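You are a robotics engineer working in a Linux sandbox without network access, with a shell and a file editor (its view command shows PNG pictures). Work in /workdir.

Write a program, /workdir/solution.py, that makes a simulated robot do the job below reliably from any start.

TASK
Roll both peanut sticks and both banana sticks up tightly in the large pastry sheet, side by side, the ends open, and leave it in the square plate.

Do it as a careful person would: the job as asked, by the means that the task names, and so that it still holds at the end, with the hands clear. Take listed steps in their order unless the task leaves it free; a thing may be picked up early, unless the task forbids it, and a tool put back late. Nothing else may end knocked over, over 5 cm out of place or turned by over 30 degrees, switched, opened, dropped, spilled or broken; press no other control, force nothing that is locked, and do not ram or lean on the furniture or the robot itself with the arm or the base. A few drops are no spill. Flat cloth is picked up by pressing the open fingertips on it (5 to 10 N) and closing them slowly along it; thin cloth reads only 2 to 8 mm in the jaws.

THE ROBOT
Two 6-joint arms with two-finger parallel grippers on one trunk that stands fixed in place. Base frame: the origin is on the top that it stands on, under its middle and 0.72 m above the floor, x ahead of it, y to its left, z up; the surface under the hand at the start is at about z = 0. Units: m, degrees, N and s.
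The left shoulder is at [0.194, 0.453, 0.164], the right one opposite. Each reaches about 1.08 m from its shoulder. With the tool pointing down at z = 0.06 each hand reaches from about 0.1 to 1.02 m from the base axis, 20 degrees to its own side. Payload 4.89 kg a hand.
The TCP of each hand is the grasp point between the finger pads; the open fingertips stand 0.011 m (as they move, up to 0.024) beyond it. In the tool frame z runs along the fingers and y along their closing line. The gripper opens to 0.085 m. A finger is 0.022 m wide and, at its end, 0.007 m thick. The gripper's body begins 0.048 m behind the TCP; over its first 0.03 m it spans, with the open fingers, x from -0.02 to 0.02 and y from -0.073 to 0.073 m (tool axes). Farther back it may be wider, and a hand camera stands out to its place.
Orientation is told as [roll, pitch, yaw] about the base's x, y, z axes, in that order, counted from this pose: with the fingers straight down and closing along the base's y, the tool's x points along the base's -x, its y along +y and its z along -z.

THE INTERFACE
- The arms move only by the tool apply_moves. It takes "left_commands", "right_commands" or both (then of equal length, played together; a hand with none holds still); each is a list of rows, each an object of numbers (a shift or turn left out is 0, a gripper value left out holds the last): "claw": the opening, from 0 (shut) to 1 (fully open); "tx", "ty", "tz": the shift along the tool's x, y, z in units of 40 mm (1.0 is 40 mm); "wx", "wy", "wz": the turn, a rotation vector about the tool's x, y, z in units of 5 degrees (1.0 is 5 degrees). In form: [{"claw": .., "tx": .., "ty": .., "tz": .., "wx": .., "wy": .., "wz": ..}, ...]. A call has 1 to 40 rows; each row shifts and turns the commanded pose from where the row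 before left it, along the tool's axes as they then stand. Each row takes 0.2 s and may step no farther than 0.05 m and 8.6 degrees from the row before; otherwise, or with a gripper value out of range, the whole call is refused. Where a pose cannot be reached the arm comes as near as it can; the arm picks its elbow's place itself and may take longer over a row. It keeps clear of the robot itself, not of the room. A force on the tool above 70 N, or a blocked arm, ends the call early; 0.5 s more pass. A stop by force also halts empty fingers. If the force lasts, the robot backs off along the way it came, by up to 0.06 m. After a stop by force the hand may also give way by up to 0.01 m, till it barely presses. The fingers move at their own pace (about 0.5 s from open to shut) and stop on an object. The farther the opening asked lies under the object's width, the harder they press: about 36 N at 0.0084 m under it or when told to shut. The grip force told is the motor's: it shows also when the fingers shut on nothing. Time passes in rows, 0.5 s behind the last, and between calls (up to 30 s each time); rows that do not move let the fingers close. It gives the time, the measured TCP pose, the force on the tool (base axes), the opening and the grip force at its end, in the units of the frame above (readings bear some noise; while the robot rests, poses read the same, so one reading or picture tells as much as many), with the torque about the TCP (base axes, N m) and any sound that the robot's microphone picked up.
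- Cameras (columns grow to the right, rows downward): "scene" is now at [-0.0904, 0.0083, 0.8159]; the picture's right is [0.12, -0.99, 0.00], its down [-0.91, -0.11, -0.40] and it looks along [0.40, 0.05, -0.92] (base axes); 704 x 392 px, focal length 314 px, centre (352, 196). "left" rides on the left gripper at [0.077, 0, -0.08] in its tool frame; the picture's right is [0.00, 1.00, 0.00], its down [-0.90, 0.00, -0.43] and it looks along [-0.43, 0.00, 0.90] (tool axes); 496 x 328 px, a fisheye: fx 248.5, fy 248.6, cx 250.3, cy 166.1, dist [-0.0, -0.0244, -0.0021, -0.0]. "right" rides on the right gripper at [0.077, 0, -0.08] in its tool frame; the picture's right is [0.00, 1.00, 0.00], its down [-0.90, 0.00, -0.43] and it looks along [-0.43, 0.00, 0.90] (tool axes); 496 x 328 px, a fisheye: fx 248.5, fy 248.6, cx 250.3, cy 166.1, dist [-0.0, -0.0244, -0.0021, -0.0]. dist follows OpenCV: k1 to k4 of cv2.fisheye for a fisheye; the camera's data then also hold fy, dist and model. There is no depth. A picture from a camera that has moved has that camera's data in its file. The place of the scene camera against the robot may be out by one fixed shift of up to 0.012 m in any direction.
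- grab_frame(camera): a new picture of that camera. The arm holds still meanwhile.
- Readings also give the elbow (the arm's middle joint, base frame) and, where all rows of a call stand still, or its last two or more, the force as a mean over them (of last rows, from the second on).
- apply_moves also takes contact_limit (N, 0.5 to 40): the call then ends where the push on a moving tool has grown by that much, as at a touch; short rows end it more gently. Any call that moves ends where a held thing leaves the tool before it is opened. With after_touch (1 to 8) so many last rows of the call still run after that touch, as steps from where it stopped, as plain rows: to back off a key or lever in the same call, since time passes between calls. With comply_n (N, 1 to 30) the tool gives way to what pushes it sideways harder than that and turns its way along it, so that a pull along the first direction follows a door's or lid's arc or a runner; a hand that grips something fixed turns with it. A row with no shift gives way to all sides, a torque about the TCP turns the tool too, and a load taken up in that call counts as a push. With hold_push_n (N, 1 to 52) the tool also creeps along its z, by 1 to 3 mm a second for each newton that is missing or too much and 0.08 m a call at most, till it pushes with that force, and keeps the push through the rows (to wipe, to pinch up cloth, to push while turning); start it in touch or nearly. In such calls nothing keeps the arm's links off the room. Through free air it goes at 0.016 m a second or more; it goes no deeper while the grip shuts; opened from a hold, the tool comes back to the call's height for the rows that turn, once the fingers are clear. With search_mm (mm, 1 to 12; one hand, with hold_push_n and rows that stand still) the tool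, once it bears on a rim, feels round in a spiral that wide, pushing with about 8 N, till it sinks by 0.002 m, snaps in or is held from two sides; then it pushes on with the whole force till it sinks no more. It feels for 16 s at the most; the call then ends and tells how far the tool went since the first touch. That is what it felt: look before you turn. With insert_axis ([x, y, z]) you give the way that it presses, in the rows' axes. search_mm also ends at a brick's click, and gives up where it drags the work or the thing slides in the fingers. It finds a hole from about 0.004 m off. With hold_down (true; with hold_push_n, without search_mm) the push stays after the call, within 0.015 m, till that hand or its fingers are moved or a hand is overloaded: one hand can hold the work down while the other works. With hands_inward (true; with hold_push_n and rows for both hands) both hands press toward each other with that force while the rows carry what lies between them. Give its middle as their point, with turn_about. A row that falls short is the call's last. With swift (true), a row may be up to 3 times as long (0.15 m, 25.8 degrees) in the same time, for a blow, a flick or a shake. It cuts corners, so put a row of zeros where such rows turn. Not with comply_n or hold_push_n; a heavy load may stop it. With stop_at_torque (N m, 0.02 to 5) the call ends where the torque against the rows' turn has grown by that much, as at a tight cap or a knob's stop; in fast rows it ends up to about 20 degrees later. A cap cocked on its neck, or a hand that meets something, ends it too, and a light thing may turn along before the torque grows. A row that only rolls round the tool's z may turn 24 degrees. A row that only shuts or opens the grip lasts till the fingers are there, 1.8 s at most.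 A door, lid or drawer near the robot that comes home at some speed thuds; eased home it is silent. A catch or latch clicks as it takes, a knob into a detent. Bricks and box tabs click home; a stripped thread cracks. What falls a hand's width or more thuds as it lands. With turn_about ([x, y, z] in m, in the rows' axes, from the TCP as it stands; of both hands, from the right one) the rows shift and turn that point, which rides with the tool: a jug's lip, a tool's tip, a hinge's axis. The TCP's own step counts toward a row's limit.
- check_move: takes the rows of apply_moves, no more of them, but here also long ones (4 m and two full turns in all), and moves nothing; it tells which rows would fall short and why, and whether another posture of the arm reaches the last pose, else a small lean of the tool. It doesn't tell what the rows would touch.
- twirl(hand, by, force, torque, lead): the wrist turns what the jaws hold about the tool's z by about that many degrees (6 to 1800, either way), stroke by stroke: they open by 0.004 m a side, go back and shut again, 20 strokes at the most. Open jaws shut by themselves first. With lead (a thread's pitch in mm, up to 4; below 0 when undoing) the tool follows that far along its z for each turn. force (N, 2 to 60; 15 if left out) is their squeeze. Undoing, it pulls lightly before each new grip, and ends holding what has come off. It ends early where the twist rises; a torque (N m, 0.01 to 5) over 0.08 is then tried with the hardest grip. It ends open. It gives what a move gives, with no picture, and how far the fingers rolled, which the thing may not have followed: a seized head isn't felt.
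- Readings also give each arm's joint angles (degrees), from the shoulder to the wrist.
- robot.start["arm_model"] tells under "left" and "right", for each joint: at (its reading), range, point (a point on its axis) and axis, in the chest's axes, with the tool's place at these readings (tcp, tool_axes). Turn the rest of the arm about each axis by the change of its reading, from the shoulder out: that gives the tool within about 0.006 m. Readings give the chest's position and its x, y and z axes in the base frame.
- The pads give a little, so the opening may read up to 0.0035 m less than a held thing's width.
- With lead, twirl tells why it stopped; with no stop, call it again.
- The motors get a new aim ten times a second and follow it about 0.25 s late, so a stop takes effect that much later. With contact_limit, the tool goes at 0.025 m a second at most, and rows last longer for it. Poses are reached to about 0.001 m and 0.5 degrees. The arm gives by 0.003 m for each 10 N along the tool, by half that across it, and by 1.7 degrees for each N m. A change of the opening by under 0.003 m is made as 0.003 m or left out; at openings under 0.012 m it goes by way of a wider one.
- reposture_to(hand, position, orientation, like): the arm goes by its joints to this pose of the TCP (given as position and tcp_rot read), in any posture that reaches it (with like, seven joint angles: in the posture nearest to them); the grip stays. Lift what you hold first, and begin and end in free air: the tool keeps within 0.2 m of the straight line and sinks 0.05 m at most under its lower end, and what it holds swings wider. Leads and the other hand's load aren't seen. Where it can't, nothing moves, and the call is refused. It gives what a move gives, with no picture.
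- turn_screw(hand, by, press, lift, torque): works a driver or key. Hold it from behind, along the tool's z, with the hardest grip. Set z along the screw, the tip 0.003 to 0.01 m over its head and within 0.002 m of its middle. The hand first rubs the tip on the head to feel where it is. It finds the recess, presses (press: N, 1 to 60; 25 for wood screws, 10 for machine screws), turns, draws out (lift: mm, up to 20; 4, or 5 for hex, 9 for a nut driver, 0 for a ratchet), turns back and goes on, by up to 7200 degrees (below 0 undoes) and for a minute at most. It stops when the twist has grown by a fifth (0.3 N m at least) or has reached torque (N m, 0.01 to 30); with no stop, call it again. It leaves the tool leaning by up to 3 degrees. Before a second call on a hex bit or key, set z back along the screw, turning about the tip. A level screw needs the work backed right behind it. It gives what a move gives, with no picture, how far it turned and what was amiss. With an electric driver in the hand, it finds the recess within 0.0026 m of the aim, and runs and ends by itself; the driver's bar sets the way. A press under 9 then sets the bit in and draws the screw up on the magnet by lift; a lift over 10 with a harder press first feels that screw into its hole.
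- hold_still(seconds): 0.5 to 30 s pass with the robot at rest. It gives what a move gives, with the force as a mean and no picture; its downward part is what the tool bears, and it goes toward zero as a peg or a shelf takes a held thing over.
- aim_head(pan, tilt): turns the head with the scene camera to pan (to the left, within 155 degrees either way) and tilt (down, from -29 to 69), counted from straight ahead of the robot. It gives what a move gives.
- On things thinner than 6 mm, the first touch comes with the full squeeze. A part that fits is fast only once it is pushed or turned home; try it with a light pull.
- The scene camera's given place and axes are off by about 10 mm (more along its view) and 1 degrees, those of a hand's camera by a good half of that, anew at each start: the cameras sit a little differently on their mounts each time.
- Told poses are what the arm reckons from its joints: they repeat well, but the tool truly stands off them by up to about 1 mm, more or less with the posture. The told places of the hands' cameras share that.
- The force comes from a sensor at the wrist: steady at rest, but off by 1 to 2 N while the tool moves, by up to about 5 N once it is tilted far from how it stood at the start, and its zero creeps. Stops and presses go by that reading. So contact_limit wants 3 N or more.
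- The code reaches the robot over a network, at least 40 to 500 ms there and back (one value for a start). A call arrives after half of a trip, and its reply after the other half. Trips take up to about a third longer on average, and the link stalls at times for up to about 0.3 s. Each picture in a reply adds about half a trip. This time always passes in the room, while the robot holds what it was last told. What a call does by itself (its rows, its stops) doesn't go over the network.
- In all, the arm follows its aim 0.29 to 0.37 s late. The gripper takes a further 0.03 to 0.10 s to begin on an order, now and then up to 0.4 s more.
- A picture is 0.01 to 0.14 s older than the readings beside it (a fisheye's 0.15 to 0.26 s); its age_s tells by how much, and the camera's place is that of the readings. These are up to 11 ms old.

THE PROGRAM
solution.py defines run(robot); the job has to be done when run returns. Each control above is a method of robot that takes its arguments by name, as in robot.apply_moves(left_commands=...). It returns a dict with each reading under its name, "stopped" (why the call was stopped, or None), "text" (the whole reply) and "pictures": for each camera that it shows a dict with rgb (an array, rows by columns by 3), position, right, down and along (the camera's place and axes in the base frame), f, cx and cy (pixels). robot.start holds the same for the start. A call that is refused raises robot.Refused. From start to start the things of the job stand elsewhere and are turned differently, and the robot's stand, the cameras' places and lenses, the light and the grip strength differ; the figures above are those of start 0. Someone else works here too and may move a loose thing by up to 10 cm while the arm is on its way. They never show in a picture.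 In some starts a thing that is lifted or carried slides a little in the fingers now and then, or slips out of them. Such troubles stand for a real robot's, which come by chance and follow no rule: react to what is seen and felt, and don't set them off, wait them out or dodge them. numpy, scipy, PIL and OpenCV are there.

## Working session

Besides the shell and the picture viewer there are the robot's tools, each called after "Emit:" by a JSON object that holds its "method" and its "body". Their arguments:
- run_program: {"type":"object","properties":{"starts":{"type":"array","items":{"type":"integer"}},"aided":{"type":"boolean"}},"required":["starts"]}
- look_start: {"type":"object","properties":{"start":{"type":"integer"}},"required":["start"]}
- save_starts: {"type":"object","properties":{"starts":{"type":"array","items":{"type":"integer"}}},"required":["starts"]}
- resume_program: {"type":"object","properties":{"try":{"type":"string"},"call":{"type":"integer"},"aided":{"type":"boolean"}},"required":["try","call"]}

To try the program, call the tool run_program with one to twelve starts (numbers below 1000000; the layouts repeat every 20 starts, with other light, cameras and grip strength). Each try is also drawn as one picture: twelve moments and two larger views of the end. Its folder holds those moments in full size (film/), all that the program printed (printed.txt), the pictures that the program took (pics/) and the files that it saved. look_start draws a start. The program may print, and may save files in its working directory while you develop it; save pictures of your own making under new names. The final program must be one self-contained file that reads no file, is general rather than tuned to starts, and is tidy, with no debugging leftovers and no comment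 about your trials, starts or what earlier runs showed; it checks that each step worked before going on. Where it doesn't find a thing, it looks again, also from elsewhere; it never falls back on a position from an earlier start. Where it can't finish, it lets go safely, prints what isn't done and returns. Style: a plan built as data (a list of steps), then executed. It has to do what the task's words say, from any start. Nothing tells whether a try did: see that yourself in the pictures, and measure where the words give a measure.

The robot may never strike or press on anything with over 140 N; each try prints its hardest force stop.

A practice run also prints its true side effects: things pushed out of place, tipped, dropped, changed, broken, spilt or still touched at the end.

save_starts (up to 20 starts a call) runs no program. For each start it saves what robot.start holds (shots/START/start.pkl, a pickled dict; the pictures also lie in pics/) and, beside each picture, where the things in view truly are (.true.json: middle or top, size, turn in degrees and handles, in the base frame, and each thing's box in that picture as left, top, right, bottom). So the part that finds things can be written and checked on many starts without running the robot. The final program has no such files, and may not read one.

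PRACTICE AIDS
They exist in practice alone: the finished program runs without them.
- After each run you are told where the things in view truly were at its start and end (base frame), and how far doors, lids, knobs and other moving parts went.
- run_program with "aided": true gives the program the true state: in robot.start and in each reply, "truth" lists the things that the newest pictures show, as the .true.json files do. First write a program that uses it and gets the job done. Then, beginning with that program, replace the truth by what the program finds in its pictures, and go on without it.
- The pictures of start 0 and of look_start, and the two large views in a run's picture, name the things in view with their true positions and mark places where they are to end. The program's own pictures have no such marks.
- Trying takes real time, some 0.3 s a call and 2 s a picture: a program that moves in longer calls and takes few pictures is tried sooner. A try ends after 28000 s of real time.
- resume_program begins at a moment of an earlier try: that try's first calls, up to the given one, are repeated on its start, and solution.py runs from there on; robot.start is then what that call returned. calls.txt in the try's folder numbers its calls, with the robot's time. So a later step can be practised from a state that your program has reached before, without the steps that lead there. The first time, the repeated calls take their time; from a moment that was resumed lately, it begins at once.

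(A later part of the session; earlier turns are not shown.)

```bash
cd /workdir; cat dev/s/d_job.py
```

```text
# --------------------------------------------------------------------------------------------- job

# How far the two flaps reach from the pile's middle, whether its top is bare and whether a stick lies beside it.
Wrap = namedtuple('Wrap', 'outer inner bare fallen')


def side_by_side(sticks):
    """The rectangle around two sticks that lie so that one grip takes both, else None."""
    first, second = sticks
    skew = nearest(second.yaw - first.yaw, 0)
    pair = Box((first.centre + second.centre) / 2, nearest(first.yaw + skew / 2, 0), STICK_LENGTH, 0)
    along, across = pair.local(first.centre)
    if abs(skew) > 16 or abs(along) > 4 or abs(across) > 28 or abs(first.centre[2] - second.centre[2]) > 2:
        return None
    return pair._replace(width=2 * abs(across) + STICK_WIDTH + 11 * sin(abs(skew)))


class Job:
    """What is known about the work, and the steps. A step looks, acts and raises Failed if it didn't work."""

    def __init__(self, robot):
        self.robot = robot
        self.hand = Hand(robot, 'left')
        self.attempt = 0
        self.board = self.plate = self.sheet = self.pile = self.roll = self.landing = None
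        self.has_lip = False
        self.stick_places = {}
        self.stiffness = 4.3  # of the jaws in N/mm; measured when they first shut on the sheet

    # ---- looking

    def search(self, what, finder, point, distance, yaw):
        """Look at a point, and again from other sides and from higher up, until the finder succeeds."""
        for aside, swing, farther in ((0, 0, 0), (30, -25, 25), (-30, 20, 25), (0, 0, 110), (0, -70, 110)):
            view = self.hand.look_at(point + aside * heading(yaw + 90), distance + farther, yaw + swing)
            found = view and finder(view)
            if found:
                return found
        raise Failed(f'{what} is not to be seen')

    def scene_views(self):
        yield View(self.robot.start['pictures']['scene'])
        for pan in (0, 35, -35):
            self.robot.aim_head(pan=pan, tilt=60)
            view = View(self.robot.grab_frame(camera='scene')['pictures']['scene'])
            self.robot.aim_head(**HEAD_ASIDE)
            yield view

    def see_sheet(self):
        """Measure the board and the spread sheet, whose lip is counted as if it lay flat. True if a lip shows."""
        def finder(view):
            chart = Chart(view, self.board.centre, BOARD, 260)
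            board = find_board(chart, self.board)
            sheet = board and find_sheet(chart, board.centre)
            return sheet and (board, *sheet)

        self.board, sheet, dented = self.search('the sheet', finder, self.board.point(0, -30), 165, self.board.yaw)
        if not (self.has_lip and dented):
            sheet = sheet._replace(yaw=nearest(sheet.yaw, self.sheet.yaw if self.has_lip else self.board.yaw + 60))
        folded = np.clip(SHEET_LENGTH - sheet.length, 0, LIP_LOSS * self.has_lip)
        self.sheet = sheet._replace(centre=sheet.point(folded / 2), length=sheet.length + folded)
        return dented

    def overhang(self, end):
        return -self.board.local(end)[1] - self.board.width / 2

    def from_hanging_end(self):
        return Section(self.sheet.point(-self.sheet.length / 2), self.sheet.yaw)

    def see_sticks(self, kind, near, count=2):
        """So many sticks of a kind, the nearest to a point, from close above them if they lie together."""
        def on_pile(bar):
            return SHEET + STICK_WIDTH if kind == 'banana' and self.pile and self.pile.outside(bar.centre) < 2 else None

        def finder(view):
            sticks = find_sticks(Chart(view, near, near[2] + STICK_SIGHT, 330), kind, on_pile)
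            return len(sticks) >= count and sorted(sticks, key=lambda stick: apart(stick.centre, near))[:count]

        for _ in range(3):
            sticks = self.search(f'a {kind} stick', finder, near, 110, self.board.yaw / 2)
            middle = np.mean([stick.centre for stick in sticks], 0)
            if apart(middle, near) < 25:
                break
            near = middle
        return sticks

    def see_pile(self):
        """How the pastry lies round the pile."""
        def finder(view):
            chart = Chart(view, self.pile.centre, PILE_TOP - 3)
            outline = pastry_outline(chart, self.pile.centre)
            if outline is None:
                return None
            along, across = self.pile.local(outline)
            low, high = np.percentile(across[abs(along) < 25], [10, 90])
            along, across = self.pile.local(chart.places)
            filling = chart.mask('peanut', 'banana') & (abs(along) < 35)
            fallen = filling & (abs(across) > 22) & (low < across) & (across < high)
            return Wrap(-low, high, filling[(abs(along) < 35) & (abs(across) < 11)].mean() > 0.6, fallen.sum() > 650)

        return self.search('the pastry', finder, self.pile.centre, 140, self.pile.yaw)

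    def see_end(self, side):
        """How far from the pile's middle the sheet ends on the lip's side (1) or on the other (-1)."""
        def finder(view):
            outline = pastry_outline(Chart(view, self.pile.centre, BOARD - 1), self.pile.centre)
            along, across = np.zeros((2, 0)) if outline is None else self.pile.local(outline)
            edge = abs(across[(abs(along) < 14) & (side * across > 0)])
            return len(edge) > 10 and np.median(edge[edge > edge.max() - 12])

        return self.search("the sheet's end", finder, self.pile.point(0, 70 * side), 140, self.pile.yaw)

    def see_roll(self):
        """The roll's outline. The middle of its filling counts as known, unless the roll lies elsewhere now."""
        def finder(view):
            return find_roll(Chart(view, near.centre, near.centre[2] + 30, 330), near.centre, 260)

        near = self.roll
        for _ in range(3):
            roll = self.search('a closed roll', finder, near.centre, 140, nearest(near.yaw, -30))
            ground = BOARD if self.board.outside(roll.centre) < 10 else FLOOR * (self.plate.outside(roll.centre) < 0)
            roll = roll._replace(centre=raised(roll.centre, ground), yaw=nearest(roll.yaw, near.yaw))
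            if apart(roll.centre, near.centre) < 25:
                break
            near = roll
        if apart(roll.centre, self.roll.centre) > 15 or abs(roll.yaw - self.roll.yaw) > 12:
            self.roll = roll
        return roll

    def clear_of(self, outline):
        """How far from the roll's middle the near and the far finger pass its outline."""
        if outline.width > OPEN + 15:
            raise Failed('the roll lies too wide open for the jaws')
        offset = self.roll.local(outline.centre)[1]
        return np.clip(outline.width / 2 + 6 + np.array([-offset, offset]), 28, OPEN / 2)

    # ---- handling

    def squeeze(self, opening, forces, narrowest):
        """Close on something until the jaws press within the given forces; returns the opening."""
        hand = self.hand
        hand.set_jaws(opening)
        for _ in range(6):
            if hand.width < narrowest:
                raise Failed('the jaws close too far')
            if forces[0] <= hand.grip <= forces[1]:
                return opening
            opening += np.clip((hand.grip - np.mean(forces)) / self.stiffness, -1.3, 1.5)
            hand.set_jaws(opening + 5, opening)  # the jaws make no small steps
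        raise Failed('the jaws found no gentle hold')

    def shut_on_sheet(self, *way):
        """Follow a way that ends with the jaws shut, and make sure that the sheet is between them."""
        self.hand.move(*way)
        if not self.hand.holds() or self.hand.width > 6:
            raise Failed('the jaws did not get the sheet')
        self.stiffness = np.clip(self.hand.grip / 8.4, 2, 6)

    def try_lift(self):
        """Raise what the jaws hold a little, and set it down again if it slips."""
        held = self.hand.aim
        self.hand.move(held._replace(position=held.position + 8 * UP, rows=2))
        if not self.hand.holds():
            self.hand.move(held._replace(rows=2))
            raise Failed('the fingers slip')

    def descend(self, aim, slack=np.inf):
        """Lower the hand to the aim. A touch within the slack above it ends the way; returns by how much."""
        if self.hand.move(aim._replace(pace=5.0), contact_limit=9):
            return 0.0
        early = self.hand.aim.position[2] - aim.position[2] + 1.5
        if early > slack:
            raise Failed('something is in the way of the fingers')
        return early

    def shift_sticks(self, kind, count, bundle, goal):
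        """Take one stick or a pair, which the jaws push together, and lay it down at the goal."""
        hand, width = self.hand, count * STICK_WIDTH
        wide = min(OPEN, bundle.width + 9)
        nearer = nearest(bundle.yaw, goal.yaw)
        lifted = raised(bundle.centre, max(bundle.centre[2], goal.centre[2]) + 45)
        for yaw, lean in product((nearer, nearest(nearer + 180, -50, 360)), (20, 28, 36, 44)):
            high = corners_at(lifted, yaw, lean, wide)
            over = corners_at(goal.centre + 42 * UP, goal.yaw, lean, wide)
            if hand.reaches(*hand.route(high), corners_at(bundle.centre, yaw, lean, wide), high, over):
                break
        else:
            raise Failed('the sticks are out of reach')
        hand.move(*hand.route(high), corners_at(bundle.centre + 24 * UP, yaw, lean, wide))
        low = bundle.centre + 2.2 * UP
        low = low + self.descend(corners_at(low, yaw, lean, wide), 9) * UP
        openings = np.linspace(wide - 4, width + 2.5, int((wide - width) / 4.6) + 1)
        hand.move(*(corners_at(low, yaw, lean, opening) for opening in openings))
        opening = self.squeeze(count * STICK_GRIP[kind], (1.5, 6.5), width - 3)
        if hand.width > width + 3:
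            raise Failed('the sticks lie askew in the jaws')
        self.try_lift()

        def above_goal(height, opening, **timing):
            return corners_at(goal.centre + height * UP, goal.yaw, lean, opening, **timing)

        hand.move(corners_at(lifted, yaw, lean, opening, pace=15), above_goal(42, opening))
        height = 2.7 + self.descend(above_goal(2.7, opening))
        hand.move(above_goal(height, width + 6, rows=3), above_goal(52, width + 6, pace=15))

    def pair_up(self, kind, sticks):
        """Bring two sticks that lie apart next to each other on the free part of the sheet."""
        section = self.from_hanging_end()
        slots = [Box(section.origin + distance * heading(section.yaw) + SHEET * UP, section.yaw - 90, 0, 0)
                 for distance in (32, 60)]
        sticks = sorted(sticks, key=lambda stick: apart(stick.centre, slots[0].centre))
        slots.sort(key=lambda slot: -apart(slot.centre, sticks[1].centre))
        for stick, slot in zip(sticks, slots):
            stick, = self.see_sticks(kind, stick.centre, 1)
            self.shift_sticks(kind, 1, stick._replace(width=STICK_WIDTH + 4), slot)
        self.stick_places[kind] = (slots[0].centre + slots[1].centre) / 2

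    def drag_sheet(self, point, yaw, shift, angle):
        """Press two fingertips on the sheet at a point, and move and turn it with them."""
        hand, point = self.hand, raised(point, SHEET)
        yaw = nearest(yaw, -45 - angle / 2)
        pose = partial(tips_at, axes=pointing(yaw), opening=50)
        hand.move(*hand.route(pose(point + 45 * UP)), pose(point + 5 * UP, pace=25), pose(point - 1.7 * UP, rows=2))
        start, rows = hand.aim, max(2, abs(angle) / 24)
        hand.move(*(Aim(start.position + shift * part, turn(UP, angle * part) @ start.axes, 50, rows, 3.0)
                    for part in (1 / 3, 2 / 3, 1)), hold_push_n=6)
        hand.move(tips_at(point + shift + 40 * UP, pointing(yaw + angle), 50, pace=20))

    def slide_sheet(self, goal, angle):
        """Move the sheet by its middle to the goal, and turn it."""
        middle, shift = self.sheet.centre, raised(goal - self.sheet.centre, 0)
        if abs(angle) > 45:  # one turn, about the point that stays in place, does both
            middle, shift = middle + shift / 2 + np.cross(UP, shift) / 2 * cos(angle / 2) / sin(angle / 2), 0 * shift
        lag = np.clip(0.2 * angle, -6.5, 6.5)  # of the sheet behind the fingers
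        self.drag_sheet(middle, self.sheet.yaw + 90, shift, angle + lag)
        self.sheet = self.sheet._replace(yaw=self.sheet.yaw + angle)

    def pull_sheet(self, distance):
        """Move the sheet lengthwise by its leading end, so that it does not buckle."""
        lead = self.sheet.point(60 * np.sign(distance))
        self.drag_sheet(lead, self.sheet.yaw, distance * heading(self.sheet.yaw), 0)

    def smooth_sheet(self):
        """Stretch ripples out: one fingertip holds the sheet's middle and the other pulls toward the lip."""
        hand, span = self.hand, 60
        section = Section(self.sheet.point(self.sheet.length / 2 - LIP_LOSS - 17 - span), self.sheet.yaw)
        tips = partial(section.at, 0, finger=-1)
        openings = np.arange(span, min(OPEN, span + SHEET_LENGTH - self.sheet.length + 9), 4)
        hand.move(*hand.route(tips(SHEET + 45, span)), tips(SHEET + 5, span, pace=25), tips(SHEET - 1.7, span, rows=2))
        hand.move(*(tips(SHEET - 1.7, opening, rows=2) for opening in openings), hold_push_n=6)
        hand.move(tips(SHEET + 40, openings[-1], pace=20))

    def scoop(self, section):
        """Slip one finger under the hanging end, lift it and shut the jaws on it."""
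        hand, under = self.hand, partial(section.at, finger=-1)
        hand.move(*hand.route(section.at(5, 70, 22, -10)), under(-6, 30, 22, -20), under(-5, 8, 22, -20, pace=20))
        self.shut_on_sheet(under(-5, 2.3, 22, -20, rows=2), under(2, 2.4, 22, -20, rows=3), under(2.5, 6, 22, -23),
                           under(3.5, 10, 22, -27), under(7, 14, 22, -31), under(11, 16, 22, -35),
                           *(under(12, 16, opening, -35) for opening in (16, 10, 5, 0, 0)))

    def pinch_lip(self, section, z):
        """Shut the upright jaws on the standing lip, with their tips at that height."""
        self.shut_on_sheet(*self.hand.route(section.at(12, 60, 26)), section.at(12, 30, 26), section.at(12, z, 26, rows=3),
                           *(section.at(distance, z, opening)
                             for distance, opening in ((12.5, 18), (13, 11), (14, 5), (LIP, 0), (LIP, 0))))

    def pluck(self, section):
        """Pick up an end that lies flat: push its edge into a loop with one finger and shut on that."""
        hand, outer = self.hand, partial(section.at, finger=-1)
        hand.move(*hand.route(outer(-4, 60, 40, -4)), outer(-4, 14, 40, -4), outer(-4, BOARD, 40, -4, rows=2))
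        hand.move(hand.aim._replace(position=hand.aim.position + 12 * heading(section.yaw), rows=4), hold_push_n=3)
        way = ((8, 40), (10, 30), (12, 20), (14, 12), (16, 7), (18, 3), (20, 0), (20, 0))
        self.shut_on_sheet(*(outer(distance, SHEET + 0.7, opening) for distance, opening in way))
< truncated lines 276-328 >
... the table and swing the right arm round out of its way."""
        x, y, z = self.hand.aim.position
        places = []
        if y > 720:  # beyond the screen that stands beside the table: clear its rail and go over it
            y = max(y, 990) if z < 380 else y
            places = [(x, y, z), (x, y, 470)]
        places += [(420, 500, 470 if places else max(z, 260)), (380, 250, 260)]
        self.robot.aim_head(**HEAD_ASIDE)
        right = Hand(self.robot, 'right')
        right.move(Aim(np.array([280, -190, 340]), pointing(-20)),
                   *(Aim([60, -420, 340] + 285 * heading(angle), pointing(-20)) for angle in range(65, 146, 20)))
        self.hand.move(*(Aim(np.array(place, float), pointing(0)) for place in places))

    def survey(self):
        """Find the board and the plate, and calibrate the hand's camera on the board."""
        for view in self.scene_views():
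            self.board = spot_board(Chart(view, [380, 0], BOARD, 450))
            self.plate = find_plate(Chart(view, [380, 0], RIM, 450))
            if self.board and self.plate:
                break
        else:
            raise Failed('the board and the plate are not to be seen')
        rough = self.board
        board = self.search('the board', lambda view: spot_board(Chart(view, rough.centre, BOARD, 260)),
                            rough.centre, 215, rough.yaw)
        views = []
        for aside, swing, z in ((0, -180, 190), (0, -90, 150), (-55, 0, 170), (55, 0, 200)):
            aim = Aim(raised(board.point(0, aside), z + 15 * self.attempt), pointing(board.yaw + swing))
            if self.hand.reaches(*self.hand.route(aim)):
                views.append(self.hand.look_from(aim))
        result = calibrate(views, board.centre)
        if result is None:
            raise Failed('the views of the board do not agree')
        self.hand.mount, self.board = result

    def find_filling(self):
        """Note roughly where the sticks lie, looking round the board if need be."""
        for azimuth, distance in ((90, 55), (90, 150), (45, 150), (-90, 120), (-45, 150), (0, 100)):
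            point = self.board.centre + distance * heading(self.board.yaw + azimuth)
            view = self.hand.look_at(point, 190, self.board.yaw)
            for kind in ('banana', 'peanut') if view else ():
                near = self.stick_places.get('banana', point)  # loose peanuts elsewhere can look like a stick
                sticks = find_sticks(Chart(view, point, FLOOR + STICK_SIGHT, 330), kind, lambda bar: None)
                sticks = [stick for stick in sticks if kind == 'banana' or apart(stick.centre, near) < 150 + 100 * self.attempt]
                sticks.sort(key=lambda stick: (stick.centre[2] != FLOOR, apart(stick.centre, near)))
                if len(sticks) >= 2:
                    self.stick_places.setdefault(kind, (sticks[0].centre + sticks[1].centre) / 2)
                if kind not in self.stick_places:
                    break
            if len(self.stick_places) == 2:
                return
        raise Failed('the sticks are not all to be seen')

    def lay_sheet(self):
        """Slide the sheet until it lies across the board with a plain end hanging over the right edge."""
        smoothings = 2 * self.has_lip
        for slides in range(9):
            self.see_sheet()
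            end = self.sheet.point(-self.sheet.length / 2)
            angle = nearest(self.board.yaw + 90 - self.sheet.yaw, -60, 360)
            excess = self.overhang(end) - OVERHANG
            allowed = 1 if slides < 4 else 1.6
            if abs(angle) > 45:  # in the board's middle, where no corner droops far enough to catch on the edge
                self.slide_sheet(self.board.centre, angle)
            elif abs(self.board.local(end)[0]) > 14 * allowed or abs(angle) > (4 if self.has_lip else 7) * allowed:
                self.slide_sheet(self.board.point(0, self.board.local(self.sheet.centre)[1]), angle)
            elif smoothings and self.sheet.length < SHEET_LENGTH - 2.5:
                smoothings -= 1
                self.smooth_sheet()
            elif abs(excess) > 2.5 * allowed:
                self.pull_sheet(excess + np.sign(excess))
            else:
                return
        raise Failed('the sheet does not follow the fingers')

    def crimp_lip(self):
        """Fold the hanging end up so that it stays standing and can be gripped from above later."""
        if self.attempt:
            self.lay_sheet()
        if self.has_lip:
            return
        section = self.from_hanging_end()
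        self.scoop(section)
        self.hand.move(section.at(14, 17, 0, -18, rows=3), section.at(15, 15, 0, rows=3),
                       section.at(15, BOARD, 0, rows=3), section.at(15, BOARD, 0, rows=2))
        self.hand.move(*(section.at(15, 10, opening) for opening in (0, 10, 26, 26)), section.at(15, 60, 26, rows=3))
        self.has_lip = self.see_sheet()
        self.sheet = self.sheet._replace(yaw=self.sheet.yaw + 180)
        if not self.has_lip:
            raise Failed('the lip did not stay up')

    def lay_pair(self, kind, layer):
        """Lay both sticks of a kind side by side across the sheet, as the pile's lower or upper layer."""
        if layer == 0:
            if self.attempt:
                self.see_sheet()
            centre = self.sheet.point(self.sheet.length / 2 - INNER_FLAP - STICK_WIDTH)
            self.pile = Box(raised(centre, SHEET), nearest(self.sheet.yaw + 90, 0), STICK_LENGTH, 2 * STICK_WIDTH)
        goal = self.pile._replace(centre=self.pile.centre + layer * STICK_WIDTH * UP)
        for moves in range(3):
            sticks = self.see_sticks(kind, self.stick_places[kind])
            self.stick_places[kind] = (sticks[0].centre + sticks[1].centre) / 2
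            pair = side_by_side(sticks)
            if pair is None:
                self.pair_up(kind, sticks)
                continue
            along, across = goal.local(pair.centre)
            if abs(along) < 7 and abs(across) < 4.5 and pair.width < 42 and abs(nearest(pair.yaw - goal.yaw, 0)) < 7:
                return
            self.shift_sticks(kind, 2, pair, goal)
            self.stick_places[kind] = goal.centre
        raise Failed(f'the {kind} sticks do not lie on the pile yet')

    def press_pile(self, shift=0.0):
        """Press the pile together from both sides, and slide it, and the sheet with it, that far across itself."""
        hand, at, z = self.hand, Section(self.pile.centre, self.pile.yaw + 90).at, SHEET + 2.5
        opening = 2 * STICK_WIDTH - 0.6
        hand.move(*hand.route(at(0, 50, 45)))
        self.descend(at(0, z, 45), 0)
        hand.move(at(0, z, 40), at(0, z, 36))
        hand.move(at(0, z, opening, rows=3))
        width = hand.width
        hand.move(at(shift, z, opening, pace=3.0), at(shift, z, 39, rows=2), at(shift, 60, 39, pace=16))
        self.pile = self.pile._replace(centre=self.pile.point(0, shift))
        if abs(width - 2 * STICK_WIDTH) > 3.5:
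            raise Failed('the sticks do not lie close together')

    def wind_inner_flap(self):
        """Take the sheet by its lip and wind that end over the pile."""
        if self.attempt and self.see_pile().fallen:
            self.lay_pair('banana', 1)
            self.press_pile()
        reach = self.see_end(1)
        if reach < 55:  # it has bunched up beside the pile
            section = Section(self.pile.centre, self.pile.yaw + 90)
            self.release_roll(section, self.clasp_roll(section, SHEET + 3, 24, reach + 5))
        elif self.attempt < 2:
            unfolded = np.clip(INNER_FLAP + STICK_WIDTH, reach, reach + LIP)
            section = Section(self.pile.point(0, unfolded), self.pile.yaw - 90)
            self.pinch_lip(section, SHEET + 2 - 0.7 * self.attempt)
            self.wind(section, LIP, PILE_TOP, 0)
        else:
            section = Section(self.pile.point(0, reach), self.pile.yaw - 90)
            self.pluck(section)
            self.wind(section, 20, PILE_TOP, 0)
        wrap = self.see_pile()
        if wrap.inner > 40 or wrap.fallen or wrap.bare and reach >= 55:
            raise Failed('the inner flap does not lie over the sticks')

    def wind_outer_flap(self):
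        """Take the hanging end and wind it round the pile and the inner flap."""
        if self.attempt and self.see_pile().fallen:
            raise Failed('a stick has left the pile')
        reach = self.see_end(-1)
        excess = self.overhang(self.pile.point(0, -reach)) - OVERHANG
        if reach > 85 and abs(excess) > (2 if self.attempt else 4):
            self.press_pile(excess)
            reach = self.see_end(-1)
        section = Section(self.pile.point(0, -reach), self.pile.yaw + 90)
        if self.overhang(section.origin) > 5 and self.attempt < 3:
            self.scoop(section)
            self.wind(section, 12, PILE_TOP + 1, -35)
        elif reach > 55:
            self.pluck(section)
            self.wind(section, 20, PILE_TOP + 1, 0)
        wrap = self.see_pile()
        if wrap.outer > 36 or wrap.bare or wrap.fallen:
            raise Failed('the outer flap does not lie round the roll')
        self.roll = self.pile._replace(centre=raised(self.pile.centre, BOARD))

    def close_roll(self):
        """Should the inner flap have fallen open meanwhile, wind it on the outside."""
        if self.see_pile().inner > 48:
            self.roll = self.roll._replace(yaw=self.pile.yaw + 180)
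            self.wind_inner_flap()

    def tighten(self):
        """Wipe the outer flap down near both ends of the roll, without a squeeze that would push the sticks out."""
        near, far, slack = (*self.clear_of(self.see_roll()), 12) if self.attempt else (31, WIPE, 0)
        for along in (-40, 40):
            section, z = Section(self.roll.point(along), self.roll.yaw + 90), self.roll.centre[2] + 4
            if self.hand.reaches(*self.hand.route(section.at(-3, 60, 56)), section.at(0, z, 36)):
                self.release_roll(section, self.clasp_roll(section, z, near, far, slack))

    def choose_landing(self):
        """Find a place in the plate's well that keeps clear of what lies there already."""
        def finder(view):
            plate = find_plate(Chart(view, self.plate.centre, RIM, 280))
            return plate and (plate, plate_contents(Chart(view, plate.centre, FLOOR + 5), plate))

        self.plate, contents = self.search('the plate', finder, self.plate.centre, 230, -30)
        centre, yaw = self.plate.centre, -45
        if len(contents):
            yaw = nearest(bearing(contents.mean(0) - centre) + 90, -30)
            gaps = Box(centre, yaw, 0, 0).local(contents)[1]
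            centre = centre - np.sign(gaps.mean()) * np.clip(48 - abs(gaps).min(), 0, 16) * heading(yaw + 90)
        self.landing = Box(centre, yaw, 0, 0)

    def in_plate(self, roll):
        return apart(roll.centre, self.plate.centre) < 30

    def carry_roll(self, opening):
        """Carry the roll to its landing place, following the plate if that has been moved, and set it down."""
        hand = self.hand
        way = [hand.aim._replace(position=hand.aim.position + 40 * UP, rows=3)]
        for z in (60, 150, 60, 150):
            over = Section(self.landing.centre, self.landing.yaw + 90).at(0, z, opening)
            hand.move(*way, over, over)
            way = []
            plate = find_plate(Chart(hand.look(), self.plate.centre, RIM, 300))
            if plate and apart(plate.centre, self.plate.centre) < 15:
                break
            if plate:
                self.landing = self.landing._replace(centre=self.landing.centre + plate.centre - self.plate.centre)
                self.plate = self.plate._replace(centre=plate.centre)
        self.roll = self.landing
        section = Section(self.landing.centre, self.landing.yaw + 90)
        z = FLOOR + ROLL_HOLD - 0.2
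        hand.move(section.at(0, 40, opening))
        self.release_roll(section, z + self.descend(section.at(0, z, opening)))

    def serve(self):
        """Clasp the roll in the middle, which also presses the outer flap home, and put it in the plate."""
        outline = self.see_roll()
        if self.in_plate(outline):
            return
        section = Section(self.roll.centre, self.roll.yaw + 90)
        near, far = self.clear_of(outline)
        z = self.clasp_roll(section, self.roll.centre[2] + ROLL_HOLD, near, far if self.attempt else WIPE, 12)
        opening = NARROWEST_ROLL - 4 / self.stiffness
        self.hand.move(section.at(0, z, opening, rows=3))
        self.try_lift()
        self.carry_roll(opening)
        if not self.in_plate(self.see_roll()):
            raise Failed('the roll does not lie in the plate')

    def inspect(self):
        """Make sure that the roll has stayed closed, and else tighten it again."""
        if self.attempt:
            self.tighten()
        if self.see_roll().width > WIDEST_ROLL:
            raise Failed('the roll has come open')


# -------------------------------------------------------------------------------------------- plan

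Step = namedtuple('Step', 'title action arguments attempts')

PLAN = [
    Step('bring the arms into position', Job.take_position, (), 1),
    Step('find the board and the plate', Job.survey, (), 3),
    Step('find the sticks', Job.find_filling, (), 2),
    Step('lay the sheet across the board', Job.lay_sheet, (), 2),
    Step('crimp a lip into the hanging end', Job.crimp_lip, (), 4),
    Step('turn the sheet round', Job.lay_sheet, (), 2),
    Step('lay the peanut sticks on the sheet', Job.lay_pair, ('peanut', 0), 4),
    Step('lay the banana sticks on them', Job.lay_pair, ('banana', 1), 4),
    Step('press the sticks together', Job.press_pile, (), 2),
    Step('wind the inner flap round the sticks', Job.wind_inner_flap, (), 5),
    Step('wind the outer flap round them', Job.wind_outer_flap, (), 4),
    Step('close the roll on both sides', Job.close_roll, (), 4),
    Step('tighten the roll', Job.tighten, (), 2),
    Step('find room in the plate', Job.choose_landing, (), 2),
    Step('put the roll in the plate', Job.serve, (), 5),
    Step('leave the roll tightly closed', Job.inspect, (), 3),
]


def carry_out(job, step):
    """Try a step until it works; after each failure the hand lets go and rises."""
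    for job.attempt in range(step.attempts):
        try:
            step.action(job, *step.arguments)
            return True
        except (Failed, job.robot.Refused) as trouble:
            print(f'Could not {step.title}: {trouble}.')
        try:
            job.let_go()
        except (Failed, job.robot.Refused) as trouble:
            print(f'Could not draw back: {trouble}.')
    return False


def run(robot):
    job = Job(robot)
    for number, step in enumerate(PLAN):
        if not carry_out(job, step):
            print('Not done: ' + '; '.join(step.title for step in PLAN[number:]) + '.')
            return
    print('The roll lies in the plate.')
```

```bash
cd /workdir; sed -n 274,332p dev/s/d_job.py; cat dev/s/a_base.py
```

```text
        way = ((8, 40), (10, 30), (12, 20), (14, 12), (16, 7), (18, 3), (20, 0), (20, 0))
        self.shut_on_sheet(*(outer(distance, SHEET + 0.7, opening) for distance, opening in way))

    def wind(self, section, held, top, tilt):
        """Swing the end that is held at that distance up and round the pile, keeping it taut, and let go."""
        hand = self.hand
        side = section.distance(self.pile.centre) - STICK_WIDTH
        radius = side - held
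        way = [section.at(side - radius * cos(angle), SHEET + radius * sin(angle), 0, tilt * (1 - angle / 88))
               for angle in (12, 24, 36, 48, 60, 72, 88)]
        radius -= top - SHEET - 1  # from here on it bends round the pile's upper edge
        z = top + np.clip(34.5 - radius, 4, 8.5)  # the lower finger has to clear the pile
        last = np.degrees(np.arccos((z - top) / radius))
        distance = side + radius * sin(last)
        for tilt in (60, 52, 45, 39, 33, 26, 20, 14, 8):
            if hand.reaches(section.at(side, 70, 0), section.at(distance + 3, z, 0, tilt + 1)):
                break
        way += [section.at(side + radius * sin(angle), top + radius * cos(angle), 0, tilt * angle / last)
                for angle in np.linspace(0, last, 9)[1:]]
        hand.move(*way)
        away = [section.at(distance, z, opening, tilt, 1) for opening in (7, 14)]
        if tilt > 40:
            away += [section.at(distance + 16 * sin(tilt - 10), z + 16 * cos(tilt - 10), 14, tilt - 5, 1, rows=3),
                     section.at(distance + 10, 75, 14)]
        else:
            away += [section.at(distance - 8, z + 13, 28, tilt / 2, -1, rows=3), section.at(distance - 8, 66, 40, 0, -1, rows=3)]
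        hand.move(*away)

    def clasp_roll(self, section, z, near, far, slack=0.0):
        """Come down on both sides of the roll, at those distances, and close the jaws on it loosely."""
        middle, wide = (far - near) / 2, near + far
        self.hand.move(*self.hand.route(section.at(middle, 60, wide)), section.at(middle, 48, wide))
        z += self.descend(section.at(middle, z, wide), slack)
        parts = np.linspace(1, 0, int((wide - LOOSE) / 4) + 1)[1:]
        self.hand.move(*(section.at(middle * part, z, LOOSE + (wide - LOOSE) * part) for part in parts),
                       section.at(0, z, LOOSE))
        return z

    def release_roll(self, section, z):
        """Open so wide that no finger brushes the flap up, and rise."""
        self.hand.move(section.at(0, z, 46), section.at(2, z, 60, rows=2), section.at(2, 60, 60, pace=16))

    def let_go(self):
        """Set down what the jaws carry, open them and rise clear."""
        hand = self.hand
        if hand.holds() and hand.width > 8 and hand.aim.position[2] > 60:
            hand.move(hand.aim._replace(position=raised(hand.aim.position, 25), pace=5.0), contact_limit=5)
        opening = max(hand.aim.opening, hand.width) + (25 if self.roll else 8)
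        loose = hand.aim._replace(opening=min(OPEN, opening), rows=2)
        hand.move(loose, loose._replace(position=raised(loose.position, max(loose.position[2], 110)), pace=15.0))

    # ---- the steps

    def take_position(self):
        """Bring the left hand in over the table and swing the right arm round out of its way."""
        x, y, z = self.hand.aim.position
        places = []
        if y > 720:  # beyond the screen that stands beside the table: clear its rail and go over it
            y = max(y, 990) if z < 380 else y
"""Roll two peanut sticks and two banana sticks up in a pastry sheet and leave the roll in the plate.

The left hand does the work and finds things with its own camera. It lays the sheet so that one end
hangs over the board's edge, crimps a lip into the other, piles the four sticks side by side across
it, winds both ends round them and carries the roll to the plate.

Lengths are in mm, angles in degrees and forces in N; places are given in the base frame.
"""
import re
from collections import namedtuple
from functools import partial
from itertools import combinations_with_replacement, product

import cv2
import numpy as np
from scipy.optimize import least_squares
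from scipy.spatial.transform import Rotation

UP = np.array([0.0, 0.0, 1.0])
POINTING_DOWN = np.diag([-1.0, 1.0, -1.0])
OPEN = 85.0
HEAD_ASIDE = {'pan': 60, 'tilt': 60}

SHEET_LENGTH, STICK_LENGTH, STICK_WIDTH = 198.0, 95.0, 16.0
STICK_GRIP = {'peanut': 15.5, 'banana': 15.0}  # opening for each stick at which the jaws hold it gently
STICK_SIGHT = 12.0  # height of the part of a stick that a camera sees from above
FLOOR, BOARD, SHEET, RIM = 4.0, 8.0, 9.0, 34.0  # heights: tray's and plate's floor, board, sheet, plate's rim
PILE_TOP = SHEET + 2 * STICK_WIDTH
OVERHANG = 11.5  # of the sheet over the board's edge, enough to get a finger under it
LIP = 14.5  # width of the lip that is crimped into the sheet
LIP_LOSS = 13.0  # by which the standing lip makes the sheet look shorter, at the most
INNER_FLAP = 77.0  # goes up one side of the pile, over its top and round the far edge
WIPE = 25.0  # distance from the roll's middle at which a finger wipes the outer flap down
LOOSE = 38.0  # opening that folds the pastry to the sticks but does not press them
NARROWEST_ROLL = 32.6  # its width between the jaws should the two columns of sticks slip into each other
ROLL_HOLD = 4.0  # height of the fingertips over the underside of the roll that they carry
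WIDEST_ROLL = 56.0  # a wider one has come open


class Failed(Exception):
    """A step could not be done."""


# ---------------------------------------------------------------------------------------- geometry

def sin(angle):
    return np.sin(np.radians(angle))


def cos(angle):
    return np.cos(np.radians(angle))


def heading(yaw):
    return np.array([cos(yaw), sin(yaw), 0.0])


def bearing(vector):
    return np.degrees(np.arctan2(vector[1], vector[0]))


def nearest(angle, to, period=180):
    """The angle that equals the given one, but for whole periods, and lies nearest to another."""
    return to + (angle - to + period / 2) % period - period / 2


def raised(point, z):
    return np.array([point[0], point[1], z], float)


def apart(a, b):
    return np.hypot(a[0] - b[0], a[1] - b[1])


def turn(axis, angle):
    return Rotation.from_rotvec(np.asarray(axis, float) * np.radians(angle)).as_matrix()


class Box(namedtuple('Box', 'centre yaw length width')):
    """A level rectangle whose length runs along its yaw."""

    def local(self, points):
        """Coordinates of the points along and across the box."""
        offset = np.asarray(points)[..., :2] - self.centre[:2]
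        return offset @ heading(self.yaw)[:2], offset @ heading(self.yaw + 90)[:2]

    def point(self, along, across=0.0):
        return self.centre + heading(self.yaw) * along + heading(self.yaw + 90) * across

    def outside(self, points):
        """How far the points lie outside the outline; below zero within it."""
        along, across = self.local(points)
        return np.maximum(abs(along) - self.length / 2, abs(across) - self.width / 2)

    def facing(self, yaw):
        """The same rectangle, with that side as its length which runs nearest to the yaw."""
        new = nearest(self.yaw, yaw, 90)
        if round((new - self.yaw) / 90) % 2:
            return Box(self.centre, new, self.width, self.length)
        return self._replace(yaw=new)


def box_around(points, z):
    centre, (length, width), yaw = cv2.minAreaRect(np.float32(points[:, :2]))
    box = Box(raised(centre, z), yaw, length, width)
    return box if length >= width else box.facing(yaw + 90)
```

```bash
cd /workdir; cat dev/s/b_vision.py
```

```text
# ------------------------------------------------------------------------------------------ vision

def is_green(hue, saturation, value):
    return saturation * (1 - abs(hue - 120) / 60) > np.where(value > 0.97, 0.045, 0.09)


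# Tests on hue (degrees), saturation and value (0 to 1). Glare washes colours out, hence the second bounds.
COLOURS = {
    'board': lambda h, s, v: is_green(h, s, v) & (v > 0.15),
    'plate': lambda h, s, v: (abs(h - 197) < 19) & (s > 0.35) & (v > 0.2),
    'tray': lambda h, s, v: (abs(h - 255) < 32) & (s > 0.1) & (s < 0.62) & (v > 0.15),
    'peanut': lambda h, s, v: (abs(h - 23) < 11) & (s > 0.38) & (v > 0.2),
    'banana': lambda h, s, v: (abs(h - 50) < 14) & (s > np.where(v > 0.97, 0.24, 0.33)) & (v > 0.25),
    'sheet': lambda h, s, v: (s < np.where(abs(h - 45) < 30, 0.33, 0.16)) & ~is_green(h, s, v) & (v > 0.33),
}


class View:
    """A picture and the place of its camera, corrected by a shift and a turn in the camera's axes."""

    def __init__(self, picture, mount=np.zeros(6), hidden=()):
        self.picture, self.hidden = picture, hidden
        told = np.array([picture['right'], picture['down'], picture['along']], float).T
        self.origin = np.array(picture['position']) * 1000 + told @ mount[:3]
        self.axes = told @ Rotation.from_rotvec(np.radians(mount[3:])).as_matrix()
        self.focal = np.array([picture['f'], picture.get('fy', picture['f'])])
        self.middle = np.array([picture['cx'], picture['cy']])
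        self.angles = np.linspace(0, 1.45, 600)
        if picture.get('model') == 'fisheye':
            self.radii = self.angles * np.polyval([*picture['dist'][::-1], 1], self.angles ** 2)
        else:
            self.radii = np.tan(self.angles)

    def pixels(self, points):
        seen = (points - self.origin) @ self.axes
        aside = np.hypot(seen[..., 0], seen[..., 1]) + 1e-9
        radius = np.interp(np.arctan2(aside, seen[..., 2]), self.angles, self.radii)
        return self.middle + self.focal * seen[..., :2] * (radius / aside)[..., None]

    def points(self, pixels, z):
        """Where the rays through the pixels meet the level z."""
        flat = (pixels - self.middle) / self.focal
        radius = np.hypot(flat[..., 0], flat[..., 1]) + 1e-9
        angle = np.interp(radius, self.radii, self.angles)
        rays = np.concatenate([flat * (np.sin(angle) / radius)[..., None], np.cos(angle)[..., None]], -1)
        rays = rays @ self.axes.T
        return self.origin + rays * ((z - self.origin[2]) / rays[..., 2])[..., None]

    def visible(self):
        """The pixels that show the room: inside the lens's circle and not behind a finger."""
        rows, columns = self.picture['rgb'].shape[:2]
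        mask = np.zeros((rows, columns), np.uint8)
        mask[1:-1, 1:-1] = 1
        if self.picture.get('model') == 'fisheye':
            y, x = np.mgrid[:rows, :columns]
            mask[np.hypot(x - self.middle[0], y - self.middle[1]) > 0.98 * columns / 2] = 0
        for corners in self.hidden:
            cv2.fillConvexPoly(mask, cv2.convexHull(np.int32(self.pixels(corners))), 0)
        return mask


class Chart:
    """A view redrawn from straight above at the level z, one pixel to the mm, sorted by colour."""

    def __init__(self, view, centre, z, reach=200):
        self.view, self.z = view, z
        self.corner = np.asarray(centre[:2], float) - reach
        x, y = np.mgrid[:2 * reach, :2 * reach]
        self.places = np.dstack([x + self.corner[0], y + self.corner[1], np.full(x.shape, z)])
        source = np.float32(view.pixels(self.places))
        smooth = cv2.GaussianBlur(np.float32(view.picture['rgb']) / 255, (0, 0), 0.7)
        self.hsv = cv2.cvtColor(cv2.remap(smooth, source, None, cv2.INTER_LINEAR), cv2.COLOR_RGB2HSV)
        self.visible = cv2.remap(view.visible(), source, None, cv2.INTER_NEAREST) > 0

    def mask(self, *colours):
        return np.any([COLOURS[colour](*cv2.split(self.hsv)) for colour in colours], 0) & self.visible

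    def patches(self, mask, least, close=3, thin=3):
        """The mask's patches of at least that area, with gaps closed and slivers cut; largest first."""
        mask = np.uint8(mask)
        for operation, size in ((cv2.MORPH_CLOSE, close), (cv2.MORPH_OPEN, thin)):
            mask = cv2.morphologyEx(mask, operation, cv2.getStructuringElement(cv2.MORPH_ELLIPSE, (size, size)))
        _, labels, stats, _ = cv2.connectedComponentsWithStats(mask)
        areas = stats[:, cv2.CC_STAT_AREA]
        return [labels == i for i in np.argsort(-areas) if i and areas[i] >= least]

    def outline(self, patch):
        """The points of the patch's outer edge, where that is really seen."""
        contours, _ = cv2.findContours(np.uint8(patch), cv2.RETR_EXTERNAL, cv2.CHAIN_APPROX_NONE)
        y, x = max(contours, key=len)[:, 0].T
        clear = cv2.erode(np.uint8(self.visible), np.ones((7, 7)), borderValue=0)[x, y] > 0
        return self.places[x[clear], y[clear]]

    def seen_whole(self, patch):
        return cv2.erode(np.uint8(self.visible), np.ones((5, 5)), borderValue=0)[patch].all()


def spot_board(chart):
    """The board roughly, from the green that shows on both sides of the sheet, or None."""
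    greens = [chart.places[patch] for patch in chart.patches(chart.mask('board'), 1500, thin=9)]
    for first, second in combinations_with_replacement(greens, 2):
        box = box_around(np.vstack([first, second]), BOARD)
        if 170 < box.width and box.length < 250:
            return box.facing(0)
    return None


def board_outline(chart):
    """The outline of the board together with the sheet on it, or None."""
    green = chart.mask('board')
    for patch in chart.patches(chart.mask('board', 'sheet'), 15000, close=5, thin=15):
        box = box_around(chart.places[patch], chart.z)
        if 0.1 < green[patch].mean() < 0.8 and 150 < box.width and box.length < 300:
            return chart.outline(patch)
    return None


def find_board(chart, board):
    """Where a board of known size now lies, or None."""
    outline = board_outline(chart)
    if outline is None:
        return None
    rough = box_around(outline, BOARD)

    def made(x):
        return board._replace(centre=raised(x, BOARD), yaw=x[2])

    fit = min((least_squares(lambda x: made(x).outside(outline), [*box.centre[:2], nearest(box.yaw, 0, 90)],
                             loss='cauchy') for box in (board, rough)), key=lambda fit: fit.cost)
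    return made(fit.x) if np.mean(abs(fit.fun) < 4) > 0.5 else None


def calibrate(views, near):
    """How the camera truly sits on the hand, and the board: what makes all views agree. Else None."""
    sights = []
    for view in views:
        outline = board_outline(Chart(view, near, BOARD))
        if outline is not None:
            rough = box_around(outline, BOARD).facing(0)
            along, across = rough.local(outline)
            straight = (abs(along) < rough.length / 2 - 10) | (abs(across) < rough.width / 2 - 10)
            sights.append((view.picture, view.pixels(outline[straight][::3])))
    if len(sights) < 3:
        return None

    def board(x):
        return Box(raised(x[6:], BOARD), *x[8:])

    def misses(x):
        outlines = [View(picture, x[:6]).points(pixels, BOARD) for picture, pixels in sights]
        return np.concatenate([board(x).outside(np.vstack(outlines)), x[:3] / 4, x[3:6] / 0.4])

    fit = least_squares(misses, [0] * 6 + [*rough.centre[:2], *rough[1:]], loss='soft_l1')
    return (fit.x[:6], board(fit.x)) if np.median(abs(fit.fun)) < 1 else None


def pastry_outline(chart, near, within=70):
    """The outline of the largest piece of pastry near a point, with whatever lies on it, or None."""
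    for patch in chart.patches(chart.mask('sheet', 'peanut', 'banana'), 3500, close=9, thin=13):
        points = chart.places[patch]
        if np.hypot(*(points - near)[:, :2].T).min() < within and chart.mask('sheet')[patch].mean() > 0.5:
            outline = chart.outline(patch)
            if len(outline) > 200:
                return outline
    return None


def long_sides(outline):
    """The strip between the two parallel lines on which most of an outline lies."""
    middle = outline.mean(0)
    best = (0, None)
    for yaw in np.arange(0, 180, 1.0):
        votes, edges = np.histogram((outline - middle) @ heading(yaw + 90), np.arange(-150, 151))
        votes = np.convolve(votes, [1, 2, 2, 1], 'same')
        low, high = np.argmax(votes[:140]), 160 + np.argmax(votes[160:])
        if votes[low] * votes[high] > best[0]:
            centre = middle + heading(yaw + 90) * (edges[low] + edges[high]) / 2
            best = (votes[low] * votes[high], Box(centre, yaw, 0, high - low))
    rough = best[1]
    sides = outline[abs(abs(rough.local(outline)[1]) - rough.width / 2) < 4]

    def made(x):
        return Box(rough.point(0, x[0]), x[1], 0, x[2])

    return made(least_squares(lambda x: abs(made(x).local(sides)[1]) - x[2] / 2, [0, rough.yaw, rough.width],
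                              loss='cauchy', f_scale=0.7).x)


def with_ends(strip, outline):
    """The strip cut off where its middle line leaves the outline, or None if an end is hidden."""
    along, across = strip.local(outline)
    ends = [along[(abs(across) < 14) & (along * side > 0)] for side in (-1, 1)]
    if min(map(len, ends)) < 10:
        return None
    low, high = map(np.median, ends)
    return strip._replace(centre=strip.point((low + high) / 2), length=high - low)


def find_sheet(chart, near):
    """The spread sheet and whether it has a lip, to which its yaw then points; or None."""
    outline = pastry_outline(chart, near)
    sheet = None if outline is None else with_ends(long_sides(outline), outline)
    if sheet is None or not (105 < sheet.width < 145 and 160 < sheet.length < 225):
        return None
    along, across = sheet.local(outline)
    dents = []  # a lip stands farther in at its middle than near its corners
    for side in (-1, 1):
        corners = side * along[(side * along > 60) & (abs(abs(across) - 0.38 * sheet.width) < 8)]
        dents.append(np.median(corners) - sheet.length / 2 if len(corners) else 0)
    return sheet._replace(yaw=sheet.yaw + 180 * (dents[0] > dents[1])), max(dents) > 3.5


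def find_roll(chart, near, within):
    """The rolled-up sheet at its whole width, with any flap or stick that has come loose, or None."""
    for patch in chart.patches(chart.mask('sheet', 'peanut', 'banana'), 3500, close=7, thin=25):
        outline = chart.outline(patch)
        if chart.seen_whole(patch) and apart(outline.mean(0), near) < within:
            roll = with_ends(long_sides(outline), outline)
            if roll and roll.width > 30 and 100 < roll.length < 155:
                low, high = np.percentile(roll.local(outline)[1], [4, 96])
                return roll._replace(centre=roll.point(0, (low + high) / 2), width=high - low)
    return None


def find_plate(chart):
    """The plate's rim, fitted as a square with rounded corners, or None."""
    for patch in chart.patches(chart.mask('plate'), 15000, close=5, thin=9):
        outline = chart.outline(patch)
        hull = cv2.convexHull(np.float32(outline[:, :2]))
        outline = outline[[cv2.pointPolygonTest(hull, tuple(point), True) < 3 for point in outline[:, :2]]]

        def misses(x):
            along, across = Box(raised(x, 0), x[2], 0, 0).local(outline)
            return (abs(along) ** x[4] + abs(across) ** x[4]) ** (1 / x[4]) - x[3] / 2

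        rough = box_around(outline, chart.z)
        fit = min((least_squares(misses, [*rough.centre[:2], yaw, rough.length, 3], loss='cauchy', f_scale=2,
                                 bounds=([-np.inf] * 4 + [2.3], [np.inf] * 4 + [8])) for yaw in (0, 30, 60)),
                  key=lambda fit: fit.cost)
        if 200 < fit.x[3] < 340 and np.mean(abs(fit.fun) < 4) > 0.7:
            return Box(raised(fit.x, FLOOR), nearest(fit.x[2], 0, 90), fit.x[3], fit.x[3])
    return None


def plate_contents(chart, plate):
    """The points of the plate's well on which something lies."""
    well = np.hypot(*plate.local(chart.places)) < 0.36 * plate.length
    patches = chart.patches(well & chart.visible & ~chart.mask('plate'), 150, thin=5)
    return chart.places[np.any(patches, 0)] if patches else np.zeros((0, 3))


def stick_from(points):
    """The straight bar that a cloud of points makes."""
    middle = points.mean(0)
    direction = np.linalg.eigh(np.cov(points[:, :2].T))[1][:, 1]
    bar = Box(middle, nearest(bearing(direction), 0), 0, 0)
    along, across = bar.local(points)
    low, high = np.percentile(along, [1, 99])
    return Box(bar.point((low + high) / 2), bar.yaw, (high - low) / 0.98, across.std() * 12 ** 0.5)


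def two_sticks_from(points):
    """The two bars that best make up a cloud of points."""
    along, across = stick_from(points).local(points)
    choices = []
    for first in (across > 0, along > 0, along * across > 0):
        for _ in range(5):
            if not 0.2 < first.mean() < 0.8:
                break
            bars = [stick_from(points[first]), stick_from(points[~first])]
            out = [bar._replace(length=STICK_LENGTH - STICK_WIDTH, width=0).outside(points) for bar in bars]
            first = out[0] < out[1]
        else:
            choices.append((np.mean(np.minimum(*out) ** 2), bars))
    return min(choices, key=lambda choice: choice[0])[1] if choices else []


def ground_under(chart, stick):
    """The height of what a stick lies on, told from the colour around it."""
    ring = (abs(stick.outside(chart.places) - 6) < 3) & chart.visible
    shares = {FLOOR: chart.mask('tray')[ring].mean(), SHEET: chart.mask('board', 'sheet')[ring].mean(), 0.0: 0.2}
    return max(shares, key=shares.get)


def find_sticks(chart, kind, ground_at):
    """All sticks of a kind that lie wholly in view; their centres are given on the ground under them."""
    bars = []
    for patch in chart.patches(chart.mask(kind), 600, close=7, thin=7):
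        if chart.seen_whole(patch):
            points = chart.places[patch]
            whole = stick_from(points)
            single = whole.width < 1.5 * STICK_WIDTH and whole.length < 1.25 * STICK_LENGTH
            bars += [whole] if single else two_sticks_from(points)
    # A part of something longer in the same colours, such as a wooden handle, is no stick.
    longer = [patch for patch in chart.patches(chart.mask('peanut', 'banana'), 600, close=9, thin=5)
              if not chart.seen_whole(patch) or box_around(chart.places[patch], 0).length > 1.3 * STICK_LENGTH]
    sticks = []
    for bar in bars:
        if 0.82 < bar.length / STICK_LENGTH < 1.25 and 0.55 < bar.width / STICK_WIDTH < 1.5:
            ground = ground_at(bar) or ground_under(chart, bar)
            if ground or not any((bar.outside(chart.places[patch]) < 0).any() for patch in longer):
                centre = chart.view.points(chart.view.pixels(bar.centre), ground + STICK_SIGHT)
                sticks.append(bar._replace(centre=raised(centre, ground)))
    return sticks
```

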